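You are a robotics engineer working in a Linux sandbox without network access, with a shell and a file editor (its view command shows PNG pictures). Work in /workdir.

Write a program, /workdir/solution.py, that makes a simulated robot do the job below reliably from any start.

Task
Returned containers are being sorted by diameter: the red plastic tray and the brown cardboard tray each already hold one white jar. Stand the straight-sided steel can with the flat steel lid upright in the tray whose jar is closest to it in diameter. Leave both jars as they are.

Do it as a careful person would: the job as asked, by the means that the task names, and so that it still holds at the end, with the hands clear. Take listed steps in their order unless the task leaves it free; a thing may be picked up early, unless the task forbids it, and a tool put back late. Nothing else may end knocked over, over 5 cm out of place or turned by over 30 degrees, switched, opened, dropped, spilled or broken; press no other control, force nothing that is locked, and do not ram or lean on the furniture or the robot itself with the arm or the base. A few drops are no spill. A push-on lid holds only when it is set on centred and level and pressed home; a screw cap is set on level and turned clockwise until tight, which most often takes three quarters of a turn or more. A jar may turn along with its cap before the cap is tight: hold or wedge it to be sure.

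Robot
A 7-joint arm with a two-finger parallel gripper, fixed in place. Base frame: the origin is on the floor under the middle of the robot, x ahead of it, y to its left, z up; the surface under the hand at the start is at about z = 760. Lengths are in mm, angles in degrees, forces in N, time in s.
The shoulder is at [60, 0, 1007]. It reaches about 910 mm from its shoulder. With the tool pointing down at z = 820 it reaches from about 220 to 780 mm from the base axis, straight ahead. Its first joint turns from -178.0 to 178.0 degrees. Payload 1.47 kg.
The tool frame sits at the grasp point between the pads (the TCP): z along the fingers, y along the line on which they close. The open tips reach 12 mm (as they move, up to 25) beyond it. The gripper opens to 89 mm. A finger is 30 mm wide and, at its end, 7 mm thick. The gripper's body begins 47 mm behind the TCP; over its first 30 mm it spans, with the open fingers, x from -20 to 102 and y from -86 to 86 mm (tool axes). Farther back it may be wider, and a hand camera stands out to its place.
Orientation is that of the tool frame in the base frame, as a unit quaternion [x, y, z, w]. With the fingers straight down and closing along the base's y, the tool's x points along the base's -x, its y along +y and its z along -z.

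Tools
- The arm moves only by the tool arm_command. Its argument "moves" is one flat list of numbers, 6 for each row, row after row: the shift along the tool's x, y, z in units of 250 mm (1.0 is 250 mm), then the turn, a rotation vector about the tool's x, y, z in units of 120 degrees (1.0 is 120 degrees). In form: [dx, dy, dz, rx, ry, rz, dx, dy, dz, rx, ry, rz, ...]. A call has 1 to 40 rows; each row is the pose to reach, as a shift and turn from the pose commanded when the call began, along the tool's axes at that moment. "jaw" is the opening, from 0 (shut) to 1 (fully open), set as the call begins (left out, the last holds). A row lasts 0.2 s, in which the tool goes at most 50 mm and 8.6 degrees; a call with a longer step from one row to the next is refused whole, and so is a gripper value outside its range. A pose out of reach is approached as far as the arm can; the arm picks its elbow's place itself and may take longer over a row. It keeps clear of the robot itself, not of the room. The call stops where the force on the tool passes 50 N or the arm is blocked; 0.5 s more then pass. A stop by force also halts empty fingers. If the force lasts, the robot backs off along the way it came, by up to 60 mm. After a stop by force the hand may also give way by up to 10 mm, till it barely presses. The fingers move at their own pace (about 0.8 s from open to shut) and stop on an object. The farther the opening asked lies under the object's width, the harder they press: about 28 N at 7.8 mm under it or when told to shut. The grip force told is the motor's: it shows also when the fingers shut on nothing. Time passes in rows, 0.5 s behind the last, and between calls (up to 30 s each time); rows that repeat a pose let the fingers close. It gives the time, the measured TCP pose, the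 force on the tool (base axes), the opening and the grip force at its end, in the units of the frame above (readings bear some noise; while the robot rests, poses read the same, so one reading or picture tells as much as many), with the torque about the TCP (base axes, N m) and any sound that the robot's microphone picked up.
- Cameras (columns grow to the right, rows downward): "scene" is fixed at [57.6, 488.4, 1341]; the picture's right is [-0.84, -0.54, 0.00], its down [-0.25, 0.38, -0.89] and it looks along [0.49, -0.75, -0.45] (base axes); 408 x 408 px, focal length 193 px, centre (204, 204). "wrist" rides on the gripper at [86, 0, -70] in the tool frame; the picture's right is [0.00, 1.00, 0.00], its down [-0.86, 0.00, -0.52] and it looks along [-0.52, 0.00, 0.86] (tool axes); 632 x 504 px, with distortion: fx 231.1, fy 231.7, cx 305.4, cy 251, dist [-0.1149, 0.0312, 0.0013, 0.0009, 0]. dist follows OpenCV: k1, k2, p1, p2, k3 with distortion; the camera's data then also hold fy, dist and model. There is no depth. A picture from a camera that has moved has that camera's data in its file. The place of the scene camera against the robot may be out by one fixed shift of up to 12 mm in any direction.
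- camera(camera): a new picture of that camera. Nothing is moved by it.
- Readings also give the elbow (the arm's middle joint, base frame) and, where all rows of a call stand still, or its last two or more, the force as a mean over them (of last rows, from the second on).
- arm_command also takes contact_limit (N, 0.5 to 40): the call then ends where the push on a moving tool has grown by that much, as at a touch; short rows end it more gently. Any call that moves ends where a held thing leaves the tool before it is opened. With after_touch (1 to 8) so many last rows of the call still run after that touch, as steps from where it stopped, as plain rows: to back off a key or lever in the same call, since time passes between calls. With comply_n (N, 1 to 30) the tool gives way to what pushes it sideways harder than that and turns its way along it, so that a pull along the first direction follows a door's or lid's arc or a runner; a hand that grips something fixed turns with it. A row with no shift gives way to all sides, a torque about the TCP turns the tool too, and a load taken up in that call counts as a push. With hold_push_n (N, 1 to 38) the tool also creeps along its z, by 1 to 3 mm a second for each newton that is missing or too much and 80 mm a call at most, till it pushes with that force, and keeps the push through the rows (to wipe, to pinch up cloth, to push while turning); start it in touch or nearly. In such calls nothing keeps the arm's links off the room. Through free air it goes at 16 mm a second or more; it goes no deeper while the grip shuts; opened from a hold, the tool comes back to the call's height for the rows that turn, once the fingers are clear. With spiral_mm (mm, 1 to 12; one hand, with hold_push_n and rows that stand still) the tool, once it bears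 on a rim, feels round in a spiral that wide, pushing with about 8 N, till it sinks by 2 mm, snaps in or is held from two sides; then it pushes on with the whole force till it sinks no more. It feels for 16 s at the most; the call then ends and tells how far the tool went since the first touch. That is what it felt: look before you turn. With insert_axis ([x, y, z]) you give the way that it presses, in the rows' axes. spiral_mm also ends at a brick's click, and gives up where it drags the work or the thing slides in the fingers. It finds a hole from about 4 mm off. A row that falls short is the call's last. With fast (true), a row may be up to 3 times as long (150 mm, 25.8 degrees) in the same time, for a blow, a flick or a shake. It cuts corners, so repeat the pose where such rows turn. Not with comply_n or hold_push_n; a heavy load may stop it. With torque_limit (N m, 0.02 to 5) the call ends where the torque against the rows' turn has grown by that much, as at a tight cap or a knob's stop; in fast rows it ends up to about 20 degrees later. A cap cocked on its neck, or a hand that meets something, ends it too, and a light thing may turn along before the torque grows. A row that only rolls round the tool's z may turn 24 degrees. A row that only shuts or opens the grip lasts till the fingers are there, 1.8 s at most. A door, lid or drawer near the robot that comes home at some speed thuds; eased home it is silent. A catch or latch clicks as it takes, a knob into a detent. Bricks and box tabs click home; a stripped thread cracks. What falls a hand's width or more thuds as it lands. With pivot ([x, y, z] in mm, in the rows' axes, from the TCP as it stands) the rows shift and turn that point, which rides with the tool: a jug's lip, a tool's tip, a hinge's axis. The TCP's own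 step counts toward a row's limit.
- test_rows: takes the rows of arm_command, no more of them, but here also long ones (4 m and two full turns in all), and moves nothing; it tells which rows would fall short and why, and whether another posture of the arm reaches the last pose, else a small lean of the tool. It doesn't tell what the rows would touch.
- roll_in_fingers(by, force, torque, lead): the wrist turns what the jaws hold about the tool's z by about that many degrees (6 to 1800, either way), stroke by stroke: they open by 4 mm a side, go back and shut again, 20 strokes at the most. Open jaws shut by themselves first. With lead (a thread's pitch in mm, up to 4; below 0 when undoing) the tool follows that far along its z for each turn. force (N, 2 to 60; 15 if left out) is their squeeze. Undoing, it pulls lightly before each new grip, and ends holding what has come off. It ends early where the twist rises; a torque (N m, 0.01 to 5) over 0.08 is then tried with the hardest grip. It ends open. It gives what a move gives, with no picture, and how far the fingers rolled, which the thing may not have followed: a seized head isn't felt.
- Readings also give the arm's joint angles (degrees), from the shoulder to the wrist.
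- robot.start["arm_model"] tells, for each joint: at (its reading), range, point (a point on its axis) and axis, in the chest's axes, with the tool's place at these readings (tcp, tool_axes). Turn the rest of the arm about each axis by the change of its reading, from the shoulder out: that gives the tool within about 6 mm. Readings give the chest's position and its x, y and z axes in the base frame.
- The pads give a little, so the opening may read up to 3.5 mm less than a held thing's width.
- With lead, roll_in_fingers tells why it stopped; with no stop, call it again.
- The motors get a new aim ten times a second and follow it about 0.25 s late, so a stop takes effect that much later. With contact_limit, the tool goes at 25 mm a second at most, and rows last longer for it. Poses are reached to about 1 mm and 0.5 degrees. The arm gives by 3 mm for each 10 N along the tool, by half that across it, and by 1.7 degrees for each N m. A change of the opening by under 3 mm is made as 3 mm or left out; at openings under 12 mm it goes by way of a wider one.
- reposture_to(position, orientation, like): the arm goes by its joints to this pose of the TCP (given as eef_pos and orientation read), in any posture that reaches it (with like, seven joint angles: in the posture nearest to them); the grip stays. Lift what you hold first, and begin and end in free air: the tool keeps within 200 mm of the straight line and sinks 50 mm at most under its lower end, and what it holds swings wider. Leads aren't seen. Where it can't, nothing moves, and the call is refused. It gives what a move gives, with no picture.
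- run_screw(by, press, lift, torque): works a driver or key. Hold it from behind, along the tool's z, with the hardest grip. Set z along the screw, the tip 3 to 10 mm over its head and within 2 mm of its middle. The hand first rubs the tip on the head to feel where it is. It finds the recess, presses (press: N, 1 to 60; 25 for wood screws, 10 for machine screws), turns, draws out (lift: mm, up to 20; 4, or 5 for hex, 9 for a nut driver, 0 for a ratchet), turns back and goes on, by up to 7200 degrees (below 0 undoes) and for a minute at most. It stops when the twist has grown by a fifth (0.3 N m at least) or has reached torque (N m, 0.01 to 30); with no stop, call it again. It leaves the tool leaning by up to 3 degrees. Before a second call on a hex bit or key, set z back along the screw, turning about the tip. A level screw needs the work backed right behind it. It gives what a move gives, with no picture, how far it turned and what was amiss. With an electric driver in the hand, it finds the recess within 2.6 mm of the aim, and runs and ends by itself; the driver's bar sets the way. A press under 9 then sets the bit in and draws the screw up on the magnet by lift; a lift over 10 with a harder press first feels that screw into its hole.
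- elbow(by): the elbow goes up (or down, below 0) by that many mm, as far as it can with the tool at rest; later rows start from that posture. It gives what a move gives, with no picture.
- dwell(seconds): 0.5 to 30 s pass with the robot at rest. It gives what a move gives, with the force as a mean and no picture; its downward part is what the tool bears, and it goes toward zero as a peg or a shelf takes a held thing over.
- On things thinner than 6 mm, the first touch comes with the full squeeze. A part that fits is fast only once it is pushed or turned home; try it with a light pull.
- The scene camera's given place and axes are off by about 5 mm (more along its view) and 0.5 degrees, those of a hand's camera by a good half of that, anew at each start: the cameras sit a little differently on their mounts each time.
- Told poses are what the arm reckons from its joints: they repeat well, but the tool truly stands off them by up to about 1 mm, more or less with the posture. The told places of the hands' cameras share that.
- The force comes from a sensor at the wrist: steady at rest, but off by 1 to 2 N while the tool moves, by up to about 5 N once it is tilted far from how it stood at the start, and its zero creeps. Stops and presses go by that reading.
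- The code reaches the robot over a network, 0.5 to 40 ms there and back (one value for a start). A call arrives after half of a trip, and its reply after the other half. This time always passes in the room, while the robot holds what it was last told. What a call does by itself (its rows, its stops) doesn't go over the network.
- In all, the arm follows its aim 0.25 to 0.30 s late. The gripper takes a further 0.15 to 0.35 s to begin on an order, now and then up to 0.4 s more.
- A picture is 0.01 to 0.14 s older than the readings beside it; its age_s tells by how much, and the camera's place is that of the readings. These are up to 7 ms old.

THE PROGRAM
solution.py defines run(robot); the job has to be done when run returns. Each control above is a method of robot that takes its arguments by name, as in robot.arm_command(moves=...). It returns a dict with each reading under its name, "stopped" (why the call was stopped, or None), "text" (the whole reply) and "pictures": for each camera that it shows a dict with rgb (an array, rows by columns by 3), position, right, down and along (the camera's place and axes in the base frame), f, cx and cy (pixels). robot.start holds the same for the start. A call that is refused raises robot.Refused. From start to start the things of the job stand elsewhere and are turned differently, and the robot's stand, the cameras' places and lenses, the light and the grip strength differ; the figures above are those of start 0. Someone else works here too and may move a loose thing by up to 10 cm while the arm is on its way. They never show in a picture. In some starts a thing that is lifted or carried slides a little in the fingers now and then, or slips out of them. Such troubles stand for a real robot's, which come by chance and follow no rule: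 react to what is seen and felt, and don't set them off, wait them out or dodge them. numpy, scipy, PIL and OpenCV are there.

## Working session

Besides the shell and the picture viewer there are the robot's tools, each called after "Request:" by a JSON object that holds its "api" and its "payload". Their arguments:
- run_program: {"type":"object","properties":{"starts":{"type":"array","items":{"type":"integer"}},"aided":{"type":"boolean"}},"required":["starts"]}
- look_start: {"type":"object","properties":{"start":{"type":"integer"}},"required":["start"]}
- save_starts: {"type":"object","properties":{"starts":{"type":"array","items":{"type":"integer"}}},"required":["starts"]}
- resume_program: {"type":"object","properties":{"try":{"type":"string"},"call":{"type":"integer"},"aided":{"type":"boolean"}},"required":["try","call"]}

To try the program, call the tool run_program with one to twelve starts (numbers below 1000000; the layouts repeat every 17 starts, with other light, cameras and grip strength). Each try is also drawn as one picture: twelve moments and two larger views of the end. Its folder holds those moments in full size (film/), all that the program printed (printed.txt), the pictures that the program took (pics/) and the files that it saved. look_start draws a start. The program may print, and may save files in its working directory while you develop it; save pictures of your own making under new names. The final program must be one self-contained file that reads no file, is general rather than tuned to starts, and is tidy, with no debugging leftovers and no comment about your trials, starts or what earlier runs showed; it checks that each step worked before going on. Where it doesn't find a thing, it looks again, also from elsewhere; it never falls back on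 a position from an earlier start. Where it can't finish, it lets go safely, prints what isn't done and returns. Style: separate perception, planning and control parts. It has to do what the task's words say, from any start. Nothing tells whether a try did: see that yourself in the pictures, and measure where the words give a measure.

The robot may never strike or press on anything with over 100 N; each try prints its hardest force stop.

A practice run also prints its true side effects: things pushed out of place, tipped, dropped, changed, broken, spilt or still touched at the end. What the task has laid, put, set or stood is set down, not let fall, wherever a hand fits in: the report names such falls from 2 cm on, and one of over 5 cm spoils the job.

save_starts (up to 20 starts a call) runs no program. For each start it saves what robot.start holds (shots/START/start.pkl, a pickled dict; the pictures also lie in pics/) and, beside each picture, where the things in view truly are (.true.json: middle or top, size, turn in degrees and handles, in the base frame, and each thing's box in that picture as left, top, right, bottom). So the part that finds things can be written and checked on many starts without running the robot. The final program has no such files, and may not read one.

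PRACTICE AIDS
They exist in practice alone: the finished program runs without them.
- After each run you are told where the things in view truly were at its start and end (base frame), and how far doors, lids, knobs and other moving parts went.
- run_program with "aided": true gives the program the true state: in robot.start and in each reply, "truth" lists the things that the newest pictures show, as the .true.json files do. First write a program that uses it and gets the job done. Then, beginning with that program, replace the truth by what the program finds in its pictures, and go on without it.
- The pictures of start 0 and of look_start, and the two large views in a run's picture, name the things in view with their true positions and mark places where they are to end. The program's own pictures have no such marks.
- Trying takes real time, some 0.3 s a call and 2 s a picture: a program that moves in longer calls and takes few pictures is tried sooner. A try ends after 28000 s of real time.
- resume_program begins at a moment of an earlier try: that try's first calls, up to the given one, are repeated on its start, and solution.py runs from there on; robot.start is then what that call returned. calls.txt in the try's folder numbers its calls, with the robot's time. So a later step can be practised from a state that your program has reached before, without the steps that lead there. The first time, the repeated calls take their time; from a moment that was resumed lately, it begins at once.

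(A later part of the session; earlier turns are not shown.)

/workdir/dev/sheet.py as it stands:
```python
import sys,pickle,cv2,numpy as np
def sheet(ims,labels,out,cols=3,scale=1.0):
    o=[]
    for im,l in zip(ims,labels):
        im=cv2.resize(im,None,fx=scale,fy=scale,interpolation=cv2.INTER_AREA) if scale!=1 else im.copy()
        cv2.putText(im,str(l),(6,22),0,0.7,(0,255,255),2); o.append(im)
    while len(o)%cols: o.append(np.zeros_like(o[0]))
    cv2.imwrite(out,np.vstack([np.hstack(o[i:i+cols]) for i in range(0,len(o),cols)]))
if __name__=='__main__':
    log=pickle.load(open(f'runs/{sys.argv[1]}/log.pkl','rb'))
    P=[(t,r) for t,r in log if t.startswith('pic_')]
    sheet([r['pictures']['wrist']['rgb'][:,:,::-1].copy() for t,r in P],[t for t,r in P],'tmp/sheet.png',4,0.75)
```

View /workdir/tmp/sheet.png

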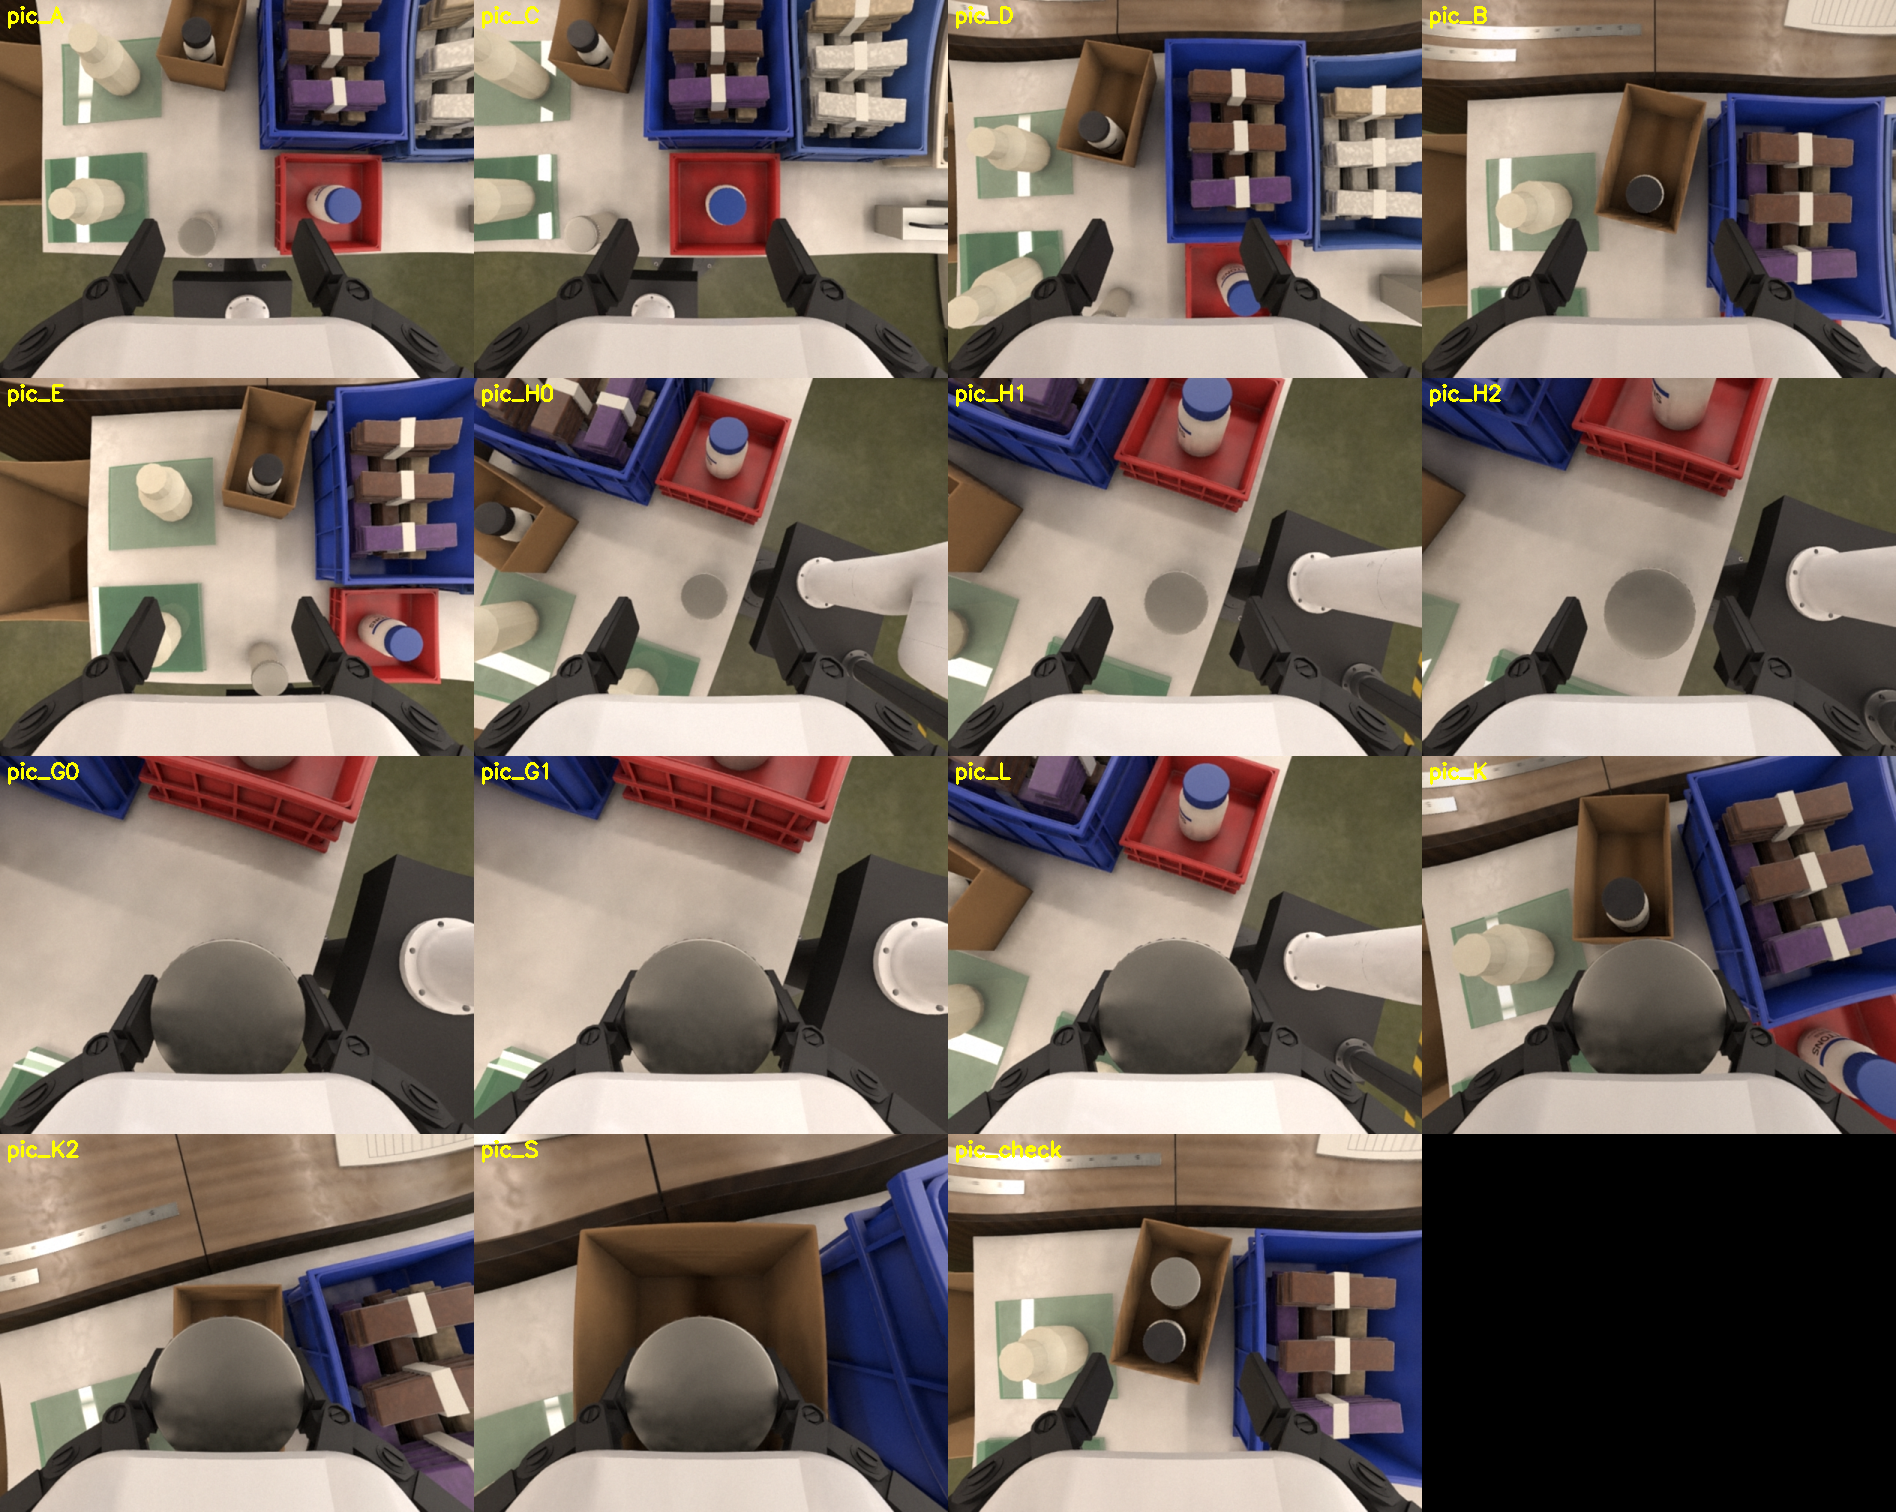

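```bash
cd /workdir; cat > dev/data.py <<'E'
import pickle,glob,numpy as np
RUNS=sorted(glob.glob('/workdir/runs/00[45]_start*'),key=lambda s:int(s.split('start')[1]))
def load(run):
    log=pickle.load(open(run+'/log.pkl','rb'))
    P={t[4:]:r for t,r in log if t.startswith('pic_')}
    T={}
    for k in 'ACDBE':
        for t in P[k]['truth']:
            if 'centre' in t:
                n=t['name']
                if n=='jar lid': n='lid red' if t['centre'][2]<860 else 'lid card'
                T.setdefault(n,t)
    return P,T,log
E
cd dev; python3 - <<'E'
from data import *
for r in RUNS:
    P,T,log=load(r); o=[]
    for k in('G1','L','K','K2','S'):
        t=[t for t in P[k]['truth'] if t['name']=='pot lid']
        if t: o.append((np.array(t[0]['centre'])-P[k]['reading']['eef_pos']).round().astype(int).tolist()+[t[0]['tilt']])
    g=P['L']['reading']; s=P['S']['reading']
    print(r.split('_')[-1],o,g['gripper_width'],g['gripper_force'],g['ft_force'][2],s['ft_force'][2],s['eef_pos'][2])
E
cat ../runs/005_start29/dev.txt | grep -v pic | cut -c1-170 | tail -14
```

```text
start0 [[0, 0, 14, 0], [0, 0, 14, 1], [0, 0, 15, 0], [0, 0, 14, 0], [0, -1, 14, 0]] 78.3 27.7 -3.8 -2.3 855.6
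start1 [[0, -1, 13, 0], [1, -1, 14, 0], [1, 1, 13, 1], [1, 1, 14, 0], [1, 0, 14, 0]] 79.2 27.8 -2.8 -2.3 856.4
start2 [[1, 0, 14, 0], [1, 0, 14, 1], [1, 0, 13, 1], [1, -1, 14, 1], [1, 0, 13, 1]] 78.0 27.9 -3.2 -2.0 856.9
start3 [[0, 0, 13, 0], [0, 0, 14, 0], [0, -1, 14, 0], [0, -1, 14, 0], [0, -1, 14, 0]] 78.0 27.9 -2.9 -1.8 856.3
start4 [[0, 0, 14, 0], [0, 0, 13, 1], [-1, 0, 13, 1], [-1, 0, 14, 0], [0, 0, 13, 0]] 78.5 27.3 -3.0 -2.2 856.9
start5 [[1, -1, 13, 0], [2, 0, 13, 0], [1, 0, 14, 0], [1, 0, 13, 0], [1, 0, 13, 0]] 79.1 22.6 -3.0 -2.1 856.8
start6 [[0, 0, 14, 0], [0, 0, 14, 0], [0, 0, 14, 1], [0, 0, 14, 0], [0, 0, 14, 0]] 78.9 28.1 -3.5 -2.2 856.0
start7 [[0, -2, 13, 0], [0, -1, 14, 0], [0, -1, 14, 0], [0, -1, 13, 0], [0, -2, 13, 1]] 78.1 25.9 -3.3 -1.5 857.1
start8 [[0, 0, 14, 0], [0, 0, 14, 0], [0, 0, 14, 0], [0, 0, 14, 0], [0, 0, 14, 0]] 77.1 27.5 -3.5 -1.9 856.3
start26 [[0, 0, 13, 0], [0, 0, 14, 1], [0, 0, 13, 1], [0, 1, 12, 0], [0, 1, 13, 0]] 78.8 27.4 -2.9 -1.6 857.4
start27 [[0, 0, 14, 0], [0, 0, 14, 0], [0, -1, 14, 0], [0, 0, 14, 0], [0, 0, 14, 0]] 79.2 22.0 -2.9 -1.3 855.7
start28 [[0, 0, 12, 0], [0, 0, 13, 0], [-1, 0, 12, 0], [-1, 0, 13, 1], [-1, 0, 13, 0]] 78.0 27.4 -3.0 -2.2 857.4
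start29 [[0, -1, 13, 0], [0, 0, 13, 0], [0, 0, 13, 0], [0, 0, 13, 1], [1, 0, 13, 0]] 78.4 27.5 -3.0 -1.0 857.1
start30 [[0, -1, 14, 0], [1, 0, 14, 1], [0, 0, 14, 1], [0, 0, 14, 1], [1, 0, 14, 0]] 78.9 24.7 -3.0 -2.1 856.2
start31 [[0, 0, 14, 0], [0, 0, 14, 0], [0, -1, 14, 0], [0, -1, 15, 0], [0, -2, 14, 0]] 79.2 27.8 -2.7 -2.2 855.7
start32 [[0, 0, 14, 0], [0, 1, 14, 0], [-1, 0, 14, 0], [-1, 1, 13, 0], [0, 0, 14, 0]] 79.2 28.0 -3.0 -1.9 856.5
start33 [[0, -1, 14, 0], [0, 0, 14, 0], [0, 0, 13, 0], [0, -1, 14, 0], [0, -1, 14, 0]] 78.5 27.9 -3.9 -2.1 855.8
E 13.7 [533.1, 201.2, 1114.8] [10.4, -14.5, 15.6, 118.4, -12.8, 48.1, 32.8] F [-0.2, 0.0, 0.4] T [-0.01, 0.03, 0.04] w 88.9 0.1 None []
hover0 16.0 [296.6, 161.2, 1060.6] [1.5, -37.3, 43.2, 129.9, -9.4, 89.5, 106.9] F [0.3, 0.5, 0.2] T [-0.05, 0.05, -0.03] w 88.9 0.2 None []
H1 17.0 [296.6, 162.3, 979.6] [1.4, -34.8, 47.9, 140.2, -7.6, 78.4, 112.9] F [-0.4, 0.4, 0.5] T [0.0, -0.01, 0.02] w 88.9 0.1 None []
H2 17.9 [296.4, 161.7, 914.5] [-1.1, -29.6, 53.9, 146.8, -8.2, 68.3, 119.5] F [0.0, -0.3, 0.3] T [0.06, 0.0, 0.01] w 88.9 0.1 None []
down 21.0 [297.5, 162.8, 852.9] [-8.7, -20.3, 63.4, 150.5, -13.6, 58.4, 129.2] F [-0.2, 0.1, 0.2] T [0.01, -0.02, 0.03] w 88.9 0.0 None []
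jaw 22.8 [297.5, 162.8, 853.2] [-8.4, -20.6, 63.2, 150.6, -13.4, 58.2, 129.2] F [-0.8, -0.8, 3.7] T [0.01, 0.02, 0.02] w 78.4 27.3 None []
lift 24.6 [296.9, 161.4, 999.3] [1.5, -36.2, 46.3, 138.1, -7.5, 81.0, 110.9] F [0.0, 0.0, -3.0] T [-0.01, 0.0, 0.02] w 78.4 27.5 None []
carry1 28.5 [658.7, 164.3, 1020.8] [-8.6, 7.5, 25.8, 113.6, -22.9, 26.8, 29.4] F [-0.3, -0.1, -2.8] T [0.0, 0.02, 0.06] w 78.0 27.5 None []
carry 31.2 [876.9, 165.4, 999.7] [9.1, 67.2, 18.4, 21.9, -25.2, 57.6, 14.1] F [-0.3, 0.1, -2.6] T [-0.02, 0.02, 0.03] w 78.0 27.6 None []
lower 33.6 [879.7, 164.5, 885.6] [5.6, 64.1, 14.6, 46.7, -26.1, 36.6, 20.4] F [0.1, -0.3, -2.4] T [0.02, 0.06, 0.07] w 78.0 27.7 None []
touch 36.3 [878.8, 164.5, 857.1] [5.9, 66.1, 13.6, 47.3, -26.3, 34.3, 21.1] F [-0.4, -0.2, -1.0] T [-0.01, 0.03, 0.05] w 78.0 27.4 stopped in row 11: the force on the too
jaw 37.6 [878.8, 164.6, 857.1] [5.9, 66.1, 13.6, 47.2, -26.3, 34.4, 21.1] F [-0.2, 0.1, -0.1] T [-0.02, -0.01, 0.04] w 88.9 0.2 None []
up 39.2 [876.9, 165.4, 979.8] [7.5, 61.8, 15.2, 35.3, -22.6, 49.9, 16.0] F [-0.3, -0.2, -0.1] T [0.02, 0.01, 0.04] w 88.9 0.1 None []
check 41.2 [763.6, 165.0, 1044.5] [3.1, 28.8, 16.0, 77.9, -21.5, 45.7, 26.3] F [-0.3, 0.0, 0.5] T [0.0, 0.01, 0.05] w 88.9 0.0 None []
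```

```bash
cd /workdir/dev; python3 - <<'E'
from data import *
from sheet import sheet
ims=[];L=[]
for r in RUNS[:16]:
    P,T,log=load(r); ims.append(P['A']['pictures']['wrist']['rgb'][:,:,::-1]); L.append(r.split('_')[-1])
sheet(ims,L,'../tmp/sheet.png',4,0.72)
E
```

```text
(no output)
```

View /workdir/tmp/sheet.png

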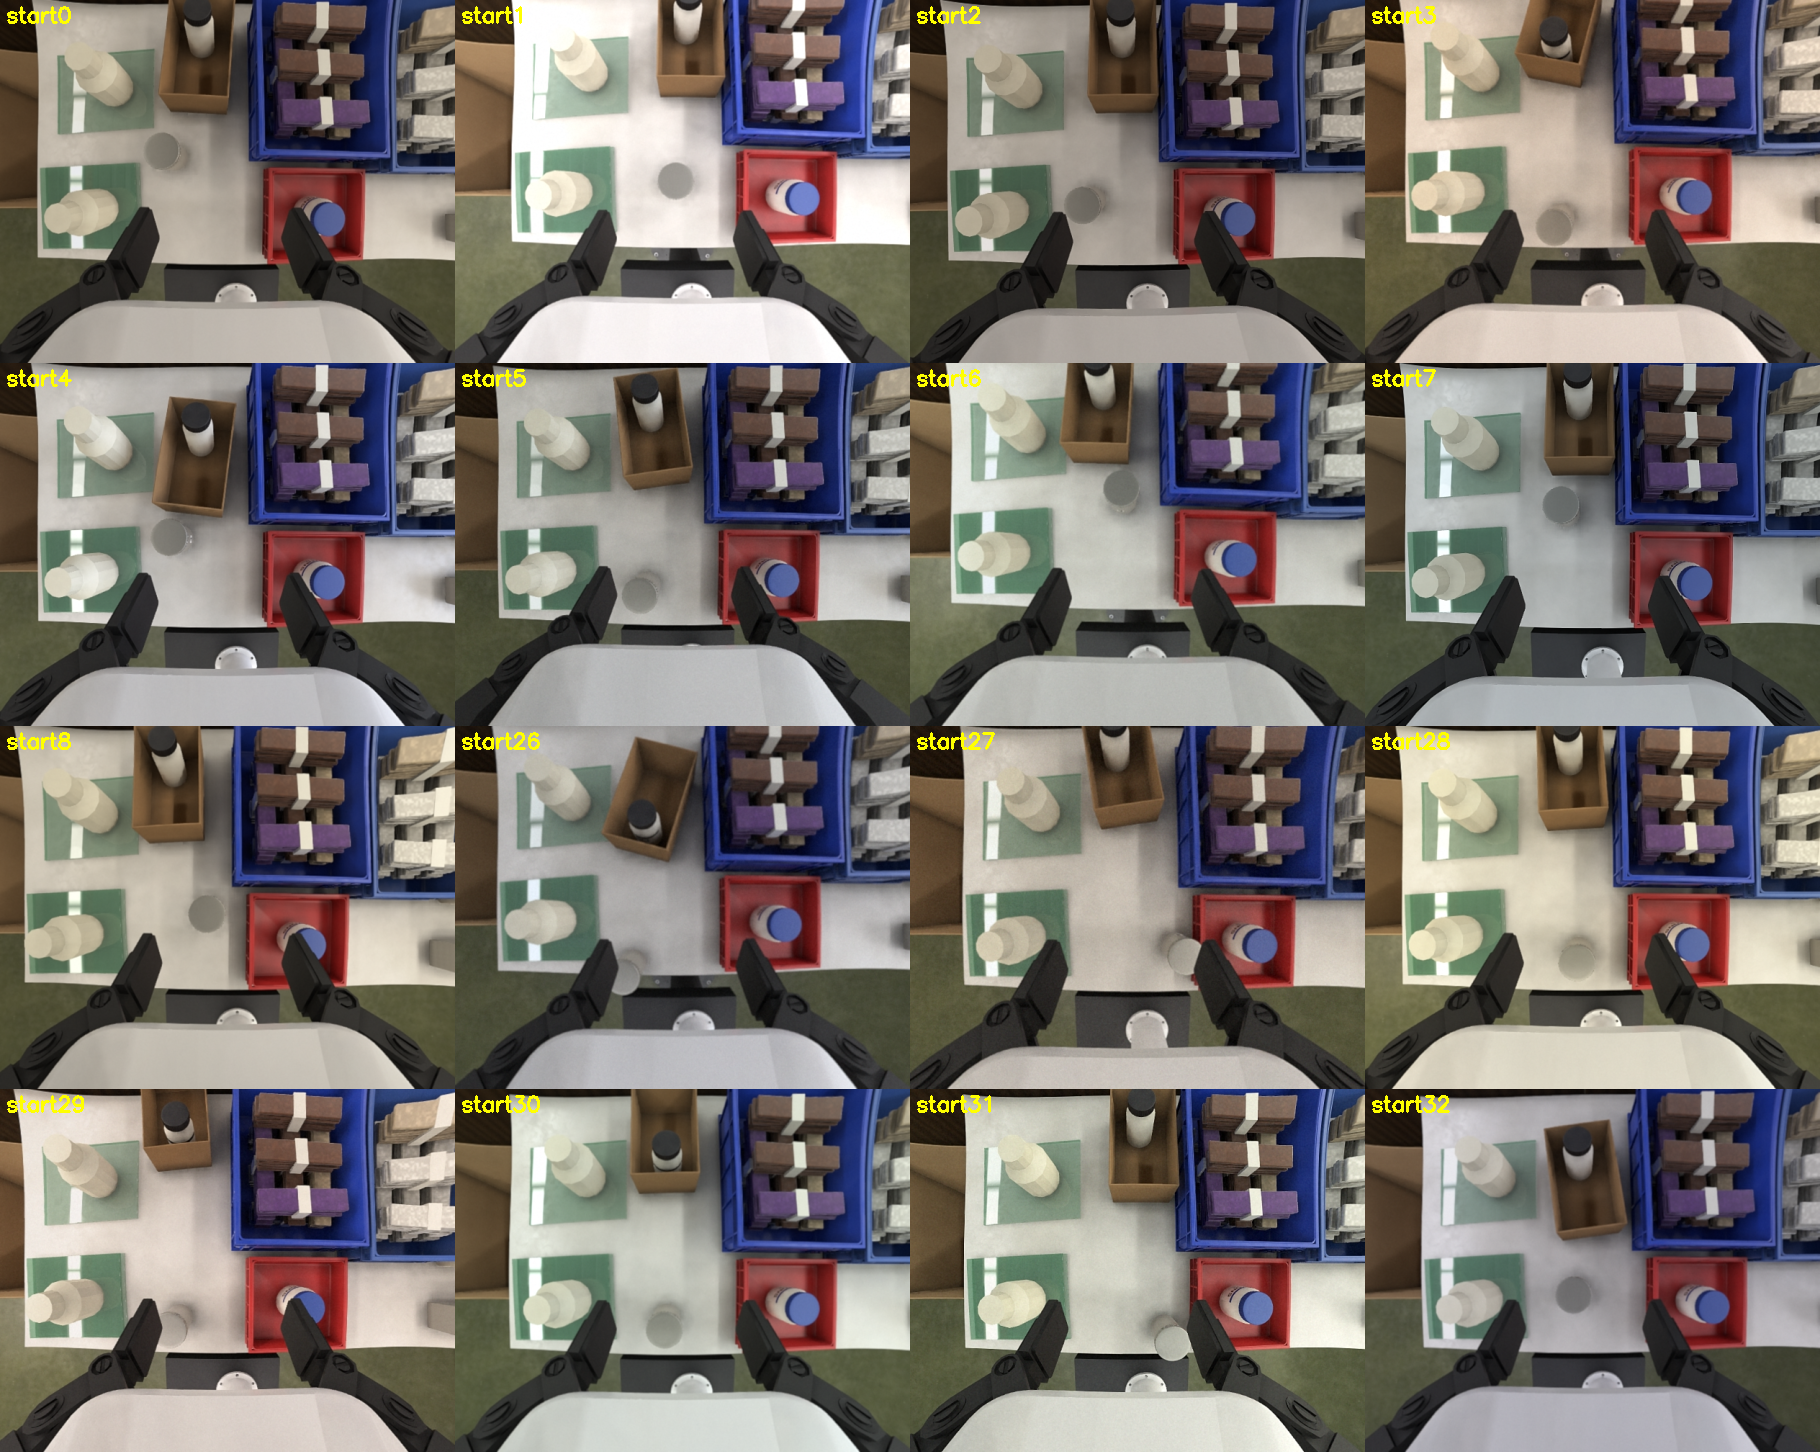

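```bash
cd /workdir/dev; cat > calib.py <<'E'
import cv2,numpy as np,pickle
from scipy.optimize import least_squares
from scipy.spatial.transform import Rotation as Rot
from data import *
np.set_printoptions(precision=1,suppress=True,linewidth=170)
def proj(pic,Rt,P,x):
    A=np.array([pic['right'],pic['down'],pic['along']])
    q=(P-(pic['position']+Rt@x[:3]))@A.T@Rot.from_rotvec(np.radians(x[3:6])).as_matrix()
    u,v=q[...,0]/q[...,2],q[...,1]/q[...,2]; k1,k2,p1,p2,k3=pic['dist']; r2=u*u+v*v; g=1+k1*r2+k2*r2*r2
    s=1+x[6]/100
    return np.stack([s*pic['f']*(u*g+2*p1*u*v+p2*(r2+2*u*u))+pic['cx'],s*pic['fy']*(v*g+p1*(r2+2*v*v)+2*p2*u*v)+pic['cy']],-1)
ang=np.linspace(0,2*np.pi,60,endpoint=False); N=np.c_[np.cos(ang),np.sin(ang),0*ang]
out={}
for r in RUNS:
    P,T,log=load(r); x=np.zeros(7)
    C=[(np.r_[T['pot lid']['centre'][:2],873],39.0),(np.r_[T['lid red']['centre'][:2],861],38.2),(np.r_[T['lid card']['centre'][:2],881],31.2)]
    for reach in(9,6,3,2,2):
        obs=[]
        for k in('A','C','D','B','E','H0','H1','H2'):
            pic=P[k]['pictures']['wrist']; Rt=Rot.from_quat(P[k]['reading']['orientation']).as_matrix()
            lab=cv2.GaussianBlur(cv2.cvtColor(pic['rgb'].astype(np.float32)/255,cv2.COLOR_RGB2Lab),(0,0),0.8)
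            for c,rad in C:
                o=np.arange(-reach,reach+.01,.25)
                W=c+N[:,None]*(rad+o)[None,:,None]; px=proj(pic,Rt,W,x).astype(np.float32)
                m=px[:,len(o)//2]; ok=(m[:,0]>10)&(m[:,0]<620)&(m[:,1]>10)&((m[:,1]<280)|((abs(m[:,0]-310)<75)&(m[:,1]<380)))
                d=(c-pic['position']); ok&=(np.hypot(*d[:2])<-d[2]*0.7)
                if ok.sum()<40: continue
                s=cv2.remap(lab,px[...,0],px[...,1],cv2.INTER_CUBIC); g=np.linalg.norm(s[:,2:]-s[:,:-2],axis=2); j=g.argmax(1)+1
                e=px[np.arange(60),j]; n=px[:,-1]-px[:,0]; n/=np.linalg.norm(n,axis=1)[:,None]
                obs.append((pic,Rt,[i for i,cc in enumerate(C) if cc[0] is c][0],ok,e,n))
        def res(z):
            return np.concatenate([((proj(pic,Rt,C[i][0]+N*(C[i][1]+z[7+i]),z)-e)*n).sum(1)[ok] for pic,Rt,i,ok,e,n in obs]+[z[6:7]*10])
        sol=least_squares(res,np.r_[x,0,0,0],loss='cauchy',f_scale=0.7); x=sol.x[:7]
    print(r.split('_')[-1],sol.x[:3],np.round(sol.x[3:7]*100)/1,sol.x[7:],round(np.median(abs(sol.fun)),2)); out[r]=x
    mx=np.max([P[k]['pictures']['wrist']['rgb'] for k in 'ACDBE'],0); cv2.imwrite(f"../tmp/max_{r.split('_')[-1]}.png",mx[:,:,::-1])
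pickle.dump(out,open('calib.pkl','wb'))
E
python3 calib.py; python3 -c "
import cv2,numpy as np
a=[cv2.resize(cv2.imread(f'../tmp/max_start{i}.png')[260:504],None,fx=2,fy=2,interpolation=cv2.INTER_CUBIC) for i in (1,7)]
cv2.imwrite('../tmp/sheet.png',(255*(np.vstack(a)/255)**0.6).astype(np.uint8))"
```

```text
start0 [-4.4  0.7  4.1] [ -11.    4.  -28. -141.] [-0.3  1.   0.6] 0.34
start1 [ 1.1  1.3 -1.7] [  -7.  -28.  -27. -262.] [0.5 1.1 1.5] 0.35
start2 [ 0.8 -2.4 -0.2] [-18.  31.  35.  -1.] [0.6 1.1 0.9] 0.31
start3 [1.1 2.3 2.2] [-55. -26.  26. -39.] [-0.4  0.7  0.5] 0.4
start4 [-1.9  1.7  1.2] [   2.    6.  -13. -103.] [0.2 1.2 1.2] 0.37
start5 [-0.5  2.7 -9.4] [-17. -26.  -7.   1.] [0.6 0.9 0.6] 0.32
start6 [-1.9 -0.1 -2. ] [-34. -17. -35.  -1.] [-0.7  0.4  0.7] 0.43
start7 [-0.6  1.1  2.1] [ -3. -28.  16.  -1.] [0.2 1.2 0.8] 0.4
start8 [-0.6 -0.1 -1.5] [-40. -15. -13.  -0.] [0.2 1.  0.8] 0.32
start26 [ 2.  -1.3 -7.2] [ 74. -22.  48.   0.] [1.3 1.1 1.4] 0.26
start27 [-0.6 -1.5  4. ] [-31.  41.  -4.   1.] [0.4 1.2 1. ] 0.32
start28 [-1.   0.3 -3.9] [ -7.  30. -29.  -0.] [0.7 1.2 1.2] 0.35
start29 [ 0.7 -2.6 -1.7] [-10.  58.  24. -91.] [0.1 1.1 0.7] 0.4
start30 [ 4.7 -1.7 -3.5] [-17.  18.  18.  -2.] [0.4 1.2 1.3] 0.36
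start31 [ 0.3  2.  -4.9] [49. 16.  9. -1.] [0.3 1.1 1.2] 0.38
start32 [-1.   2.4  4. ] [ -22.  -44.   34. -319.] [-0.3  1.   1.2] 0.36
start33 [-0.6 -2.4  0.4] [-4. 14. -2. -2.] [0.1 1.3 0.9] 0.41
```

View /workdir/tmp/sheet.png

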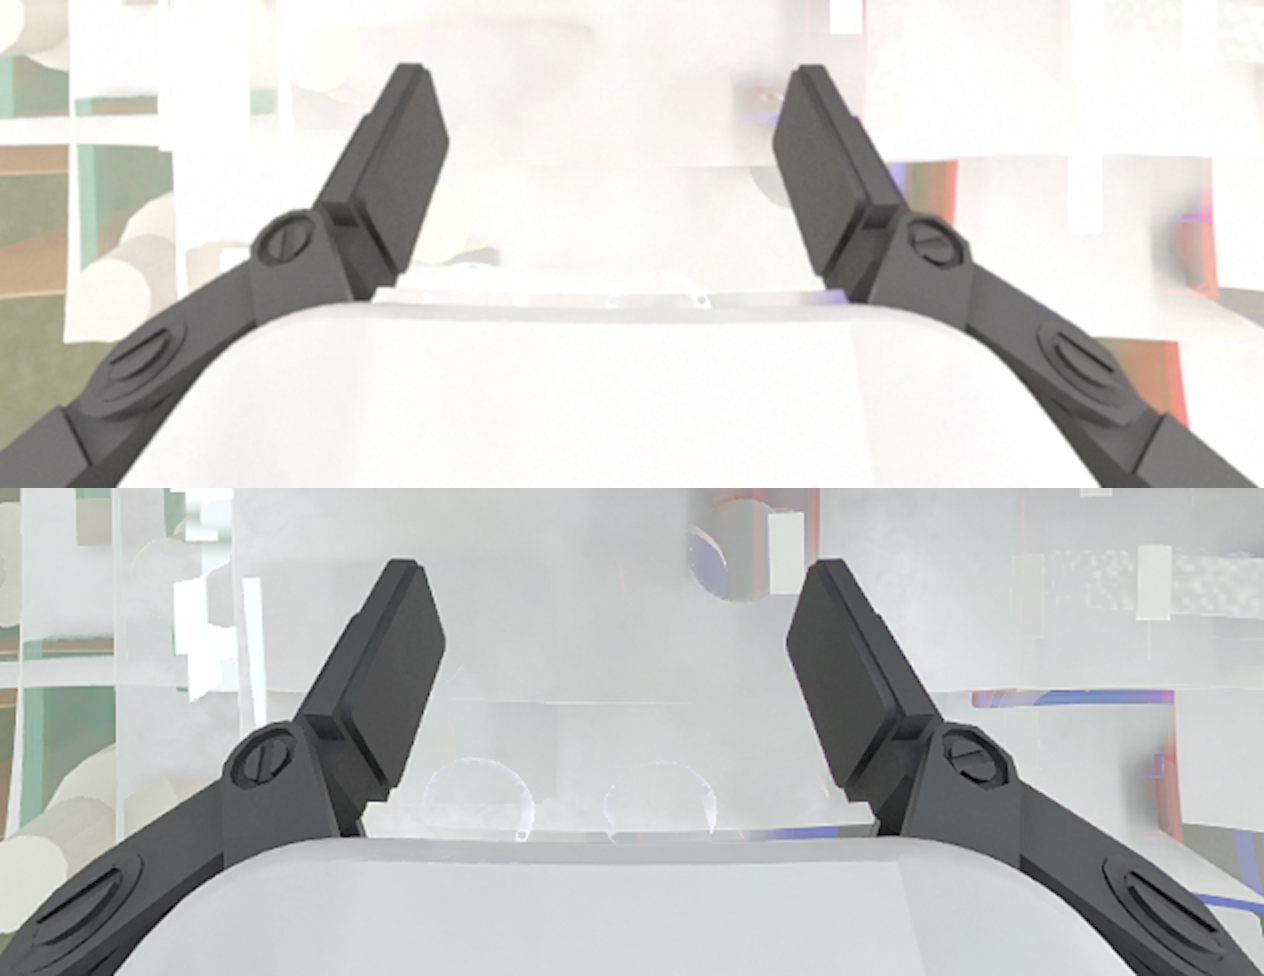

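```bash
cd /workdir/dev; sed -i 's/s=1+x\[6\]\/100/s=1/' calib.py; python3 calib.py >/dev/null; cat > calib2.py <<'E'
import cv2,numpy as np,pickle
from scipy.optimize import least_squares
from scipy.spatial.transform import Rotation as Rot
from data import *
exec(open('calib.py').read().split('ang=')[0])
X=pickle.load(open('calib.pkl','rb'))
def outline(w,g):
    xa,xb,tip,yi,yo=g; segs=[]
    for s in(1,-1):
        h=w/2
        for a,b,n in(((xa,h+yi+2,tip),(xa,h+yo-2,tip),4),((xa-5,h+yi,tip),(xb+5,h+yi,tip),8),((xb,h+yi,tip-5),(xb,h+yi,tip-24),8),((xa,h+yo,tip-2),(xa,h+yo,tip-10),4)):
            a=np.array(a)*[1,s,1];b=np.array(b)*[1,s,1]
            for t in np.linspace(0,1,n): segs.append((a+t*(b-a),(b-a)/np.linalg.norm(b-a)))
    return np.array([s[0] for s in segs]),np.array([s[1] for s in segs])
D=[]
for r in RUNS:
    P,T,log=load(r); rd=P['A']['reading']
    mx=np.max([P[k]['pictures']['wrist']['rgb'].max(2) for k in 'ACDBE'],0).astype(np.float32)
    D.append((P['A']['pictures']['wrist'],Rot.from_quat(rd['orientation']).as_matrix(),np.array(rd['eef_pos']),rd['gripper_width'],cv2.GaussianBlur(np.minimum(mx,110),(0,0),0.7),X[r]))
def find(d,g,x,reach):
    pic,Rt,p,w,im,_=d; Q,t=outline(w,g); a=proj(pic,Rt,p+Q@Rt.T,x); b=proj(pic,Rt,p+(Q+t)@Rt.T,x); n=(b-a)[:,::-1]*[1,-1]; n/=np.linalg.norm(n,axis=1)[:,None]
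    o=np.arange(-reach,reach+.01,.25); px=(a[:,None]+n[:,None]*o[None,:,None]).astype(np.float32)
    s=cv2.remap(im,px[...,0],px[...,1],cv2.INTER_CUBIC); j=abs(s[:,2:]-s[:,:-2]).argmax(1)+1
    return px[np.arange(len(a)),j],n
def res(d,g,x,e,n):
    pic,Rt,p,w,im,_=d; return ((proj(pic,Rt,p+outline(w,g)[0]@Rt.T,x)-e)*n).sum(1)
g=np.array([15,-15,12,0,7.])
for reach in(10,6,4,4):
    E=[find(d,g,d[5],reach) for d in D]
    s=least_squares(lambda g:np.concatenate([res(d,g,d[5],*e) for d,e in zip(D,E)]),g,loss='soft_l1'); g=s.x
    print(g,np.median(abs(s.fun)))
err=[]
for d in D:
    x=np.zeros(7)
    for reach in(16,10,5,3):
        e=find(d,g,x,reach); s=least_squares(lambda z:res(d,g,np.r_[z,0,0,0,0],*e),x[:3],loss='soft_l1',f_scale=.5); x[:3]=s.x
    print(d[5][:3],x[:3],x[:3]-d[5][:3],round(np.median(abs(s.fun)),2)); err.append(x[:3]-d[5][:3])
print(np.std(err,0),np.mean(err,0))
E
python3 calib2.py
```

```text
[ -6.6 -43.9  33.7  14.1  23.5] 1.383271370264752
[ -5.6 -43.3  33.1  13.8  23.1] 1.267289833487472
[ -5.4 -43.1  33.   13.7  23. ] 1.2633368899367021
[ -5.8 -43.6  33.4  13.9  23.2] 1.2650528029208241
[-2.3  1.2 -0.4] [-2.6 -0.6 -1.6] [-0.3 -1.8 -1.2] 0.24
[ 3.1  0.2 -5.1] [ 4.4  0.6 -5.7] [ 1.3  0.4 -0.5] 0.28
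[ 0.9 -2.3 -0.3] [ 0.2 -3.1 -0.5] [-0.6 -0.8 -0.2] 0.28
[2.  2.3 1.2] [-0.9  1.6 -1.2] [-2.9 -0.7 -2.5] 0.19
[-0.5  2.1 -1.7] [-0.7  1.3 -1.5] [-0.2 -0.8  0.2] 0.24
[-0.3  2.6 -9.5] [  0.6   1.5 -12.6] [ 0.9 -1.1 -3.1] 0.25
[-1.4 -0.3 -1.5] [-1.6 -0.8 -5. ] [-0.2 -0.5 -3.5] 0.25
[-0.6  1.1  2.1] [ 0.2 -1.4  1.8] [ 0.7 -2.5 -0.3] 0.26
[-0.7 -0.1 -1.5] [-1.  -1.7 -4.3] [-0.3 -1.6 -2.8] 0.08
[ 1.6 -1.3 -7.7] [ 5.5 -1.9 -3. ] [ 3.9 -0.6  4.7] 0.27
[-0.7 -1.5  3.8] [-1.6 -0.8  5.2] [-0.9  0.7  1.3] 0.21
[-0.9  0.3 -4.1] [-2.   1.  -2.6] [-1.1  0.8  1.4] 0.22
[ 1.6 -2.9 -3.6] [ 2.  -1.2 -4.5] [ 0.3  1.6 -0.9] 0.13
[ 4.6 -1.6 -3.5] [ 2.1 -0.8 -2.4] [-2.5  0.8  1.1] 0.25
[ 0.3  1.8 -4.8] [ 2.4  2.9 -3.8] [2.1 1.1 1. ] 0.22
[ 4.   2.9 -5.2] [ 4.5  1.2 -5.5] [ 0.5 -1.7 -0.3] 0.25
[-0.7 -2.3  0.2] [-2.9 -2.1  1.8] [-2.1  0.2  1.6] 0.26
[1.6 1.1 2. ] [-0.1 -0.4 -0.2]
```

```bash
cd /workdir/dev; python3 - <<'E'
s=open('calib2.py').read()
s=s.replace("xa,xb,tip,yi,yo=g;","xa,xb,tip,yi,yo=g; yi=0;")
open('calib2.py','w').write(s)
E
python3 calib2.py | tail -22
```

```text
[ 16.  -12.4   8.1  -3.    7.1] 1.3854138317607132
[ 16.4 -12.4   8.1 -72.4   7.1] 1.2586658059725893
[ 16.4 -12.4   8.1 -72.5   7.1] 1.2694083170825199
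[ 16.4 -12.4   8.1 -72.5   7.1] 1.259580033933148
[-2.3  1.2 -0.4] [-1.7 -0.5 -1.8] [ 0.6 -1.7 -1.5] 0.24
[ 3.1  0.2 -5.1] [ 3.6  0.4 -5. ] [0.5 0.2 0.2] 0.44
[ 0.9 -2.3 -0.3] [ 0.3 -2.3 -1. ] [-0.6 -0.  -0.7] 0.26
[2.  2.3 1.2] [-0.6  1.3 -1.6] [-2.6 -1.  -2.8] 0.23
[-0.5  2.1 -1.7] [-0.5  0.9 -1.8] [ 0.  -1.1 -0.1] 0.26
[-0.3  2.6 -9.5] [  0.2   1.3 -10.3] [ 0.5 -1.3 -0.8] 0.23
[-1.4 -0.3 -1.5] [-0.9 -0.6 -4.3] [ 0.5 -0.3 -2.8] 0.27
[-0.6  1.1  2.1] [ 0.2 -1.1  0.8] [ 0.8 -2.2 -1.3] 0.26
[-0.7 -0.1 -1.5] [-0.6 -1.3 -3.8] [ 0.1 -1.2 -2.3] 0.17
[ 1.6 -1.3 -7.7] [ 4.4 -1.4 -2.8] [ 2.9 -0.1  4.9] 0.26
[-0.7 -1.5  3.8] [-1.  -0.7  3.5] [-0.3  0.8 -0.4] 0.19
[-0.9  0.3 -4.1] [-1.3  0.8 -2.6] [-0.4  0.5  1.4] 0.21
[ 1.6 -2.9 -3.6] [ 1.8 -0.9 -4.1] [ 0.1  2.  -0.5] 0.17
[ 4.6 -1.6 -3.5] [ 1.7 -0.5 -2.4] [-3.   1.1  1. ] 0.22
[ 0.3  1.8 -4.8] [ 2.1  2.3 -3.6] [1.7 0.4 1.3] 0.2
[ 4.   2.9 -5.2] [ 3.8  1.  -4.9] [-0.2 -1.8  0.3] 0.25
[-0.7 -2.3  0.2] [-2.1 -1.7  0.9] [-1.3  0.7  0.7] 0.21
[1.3 1.1 1.8] [-0.  -0.3 -0.2]
```

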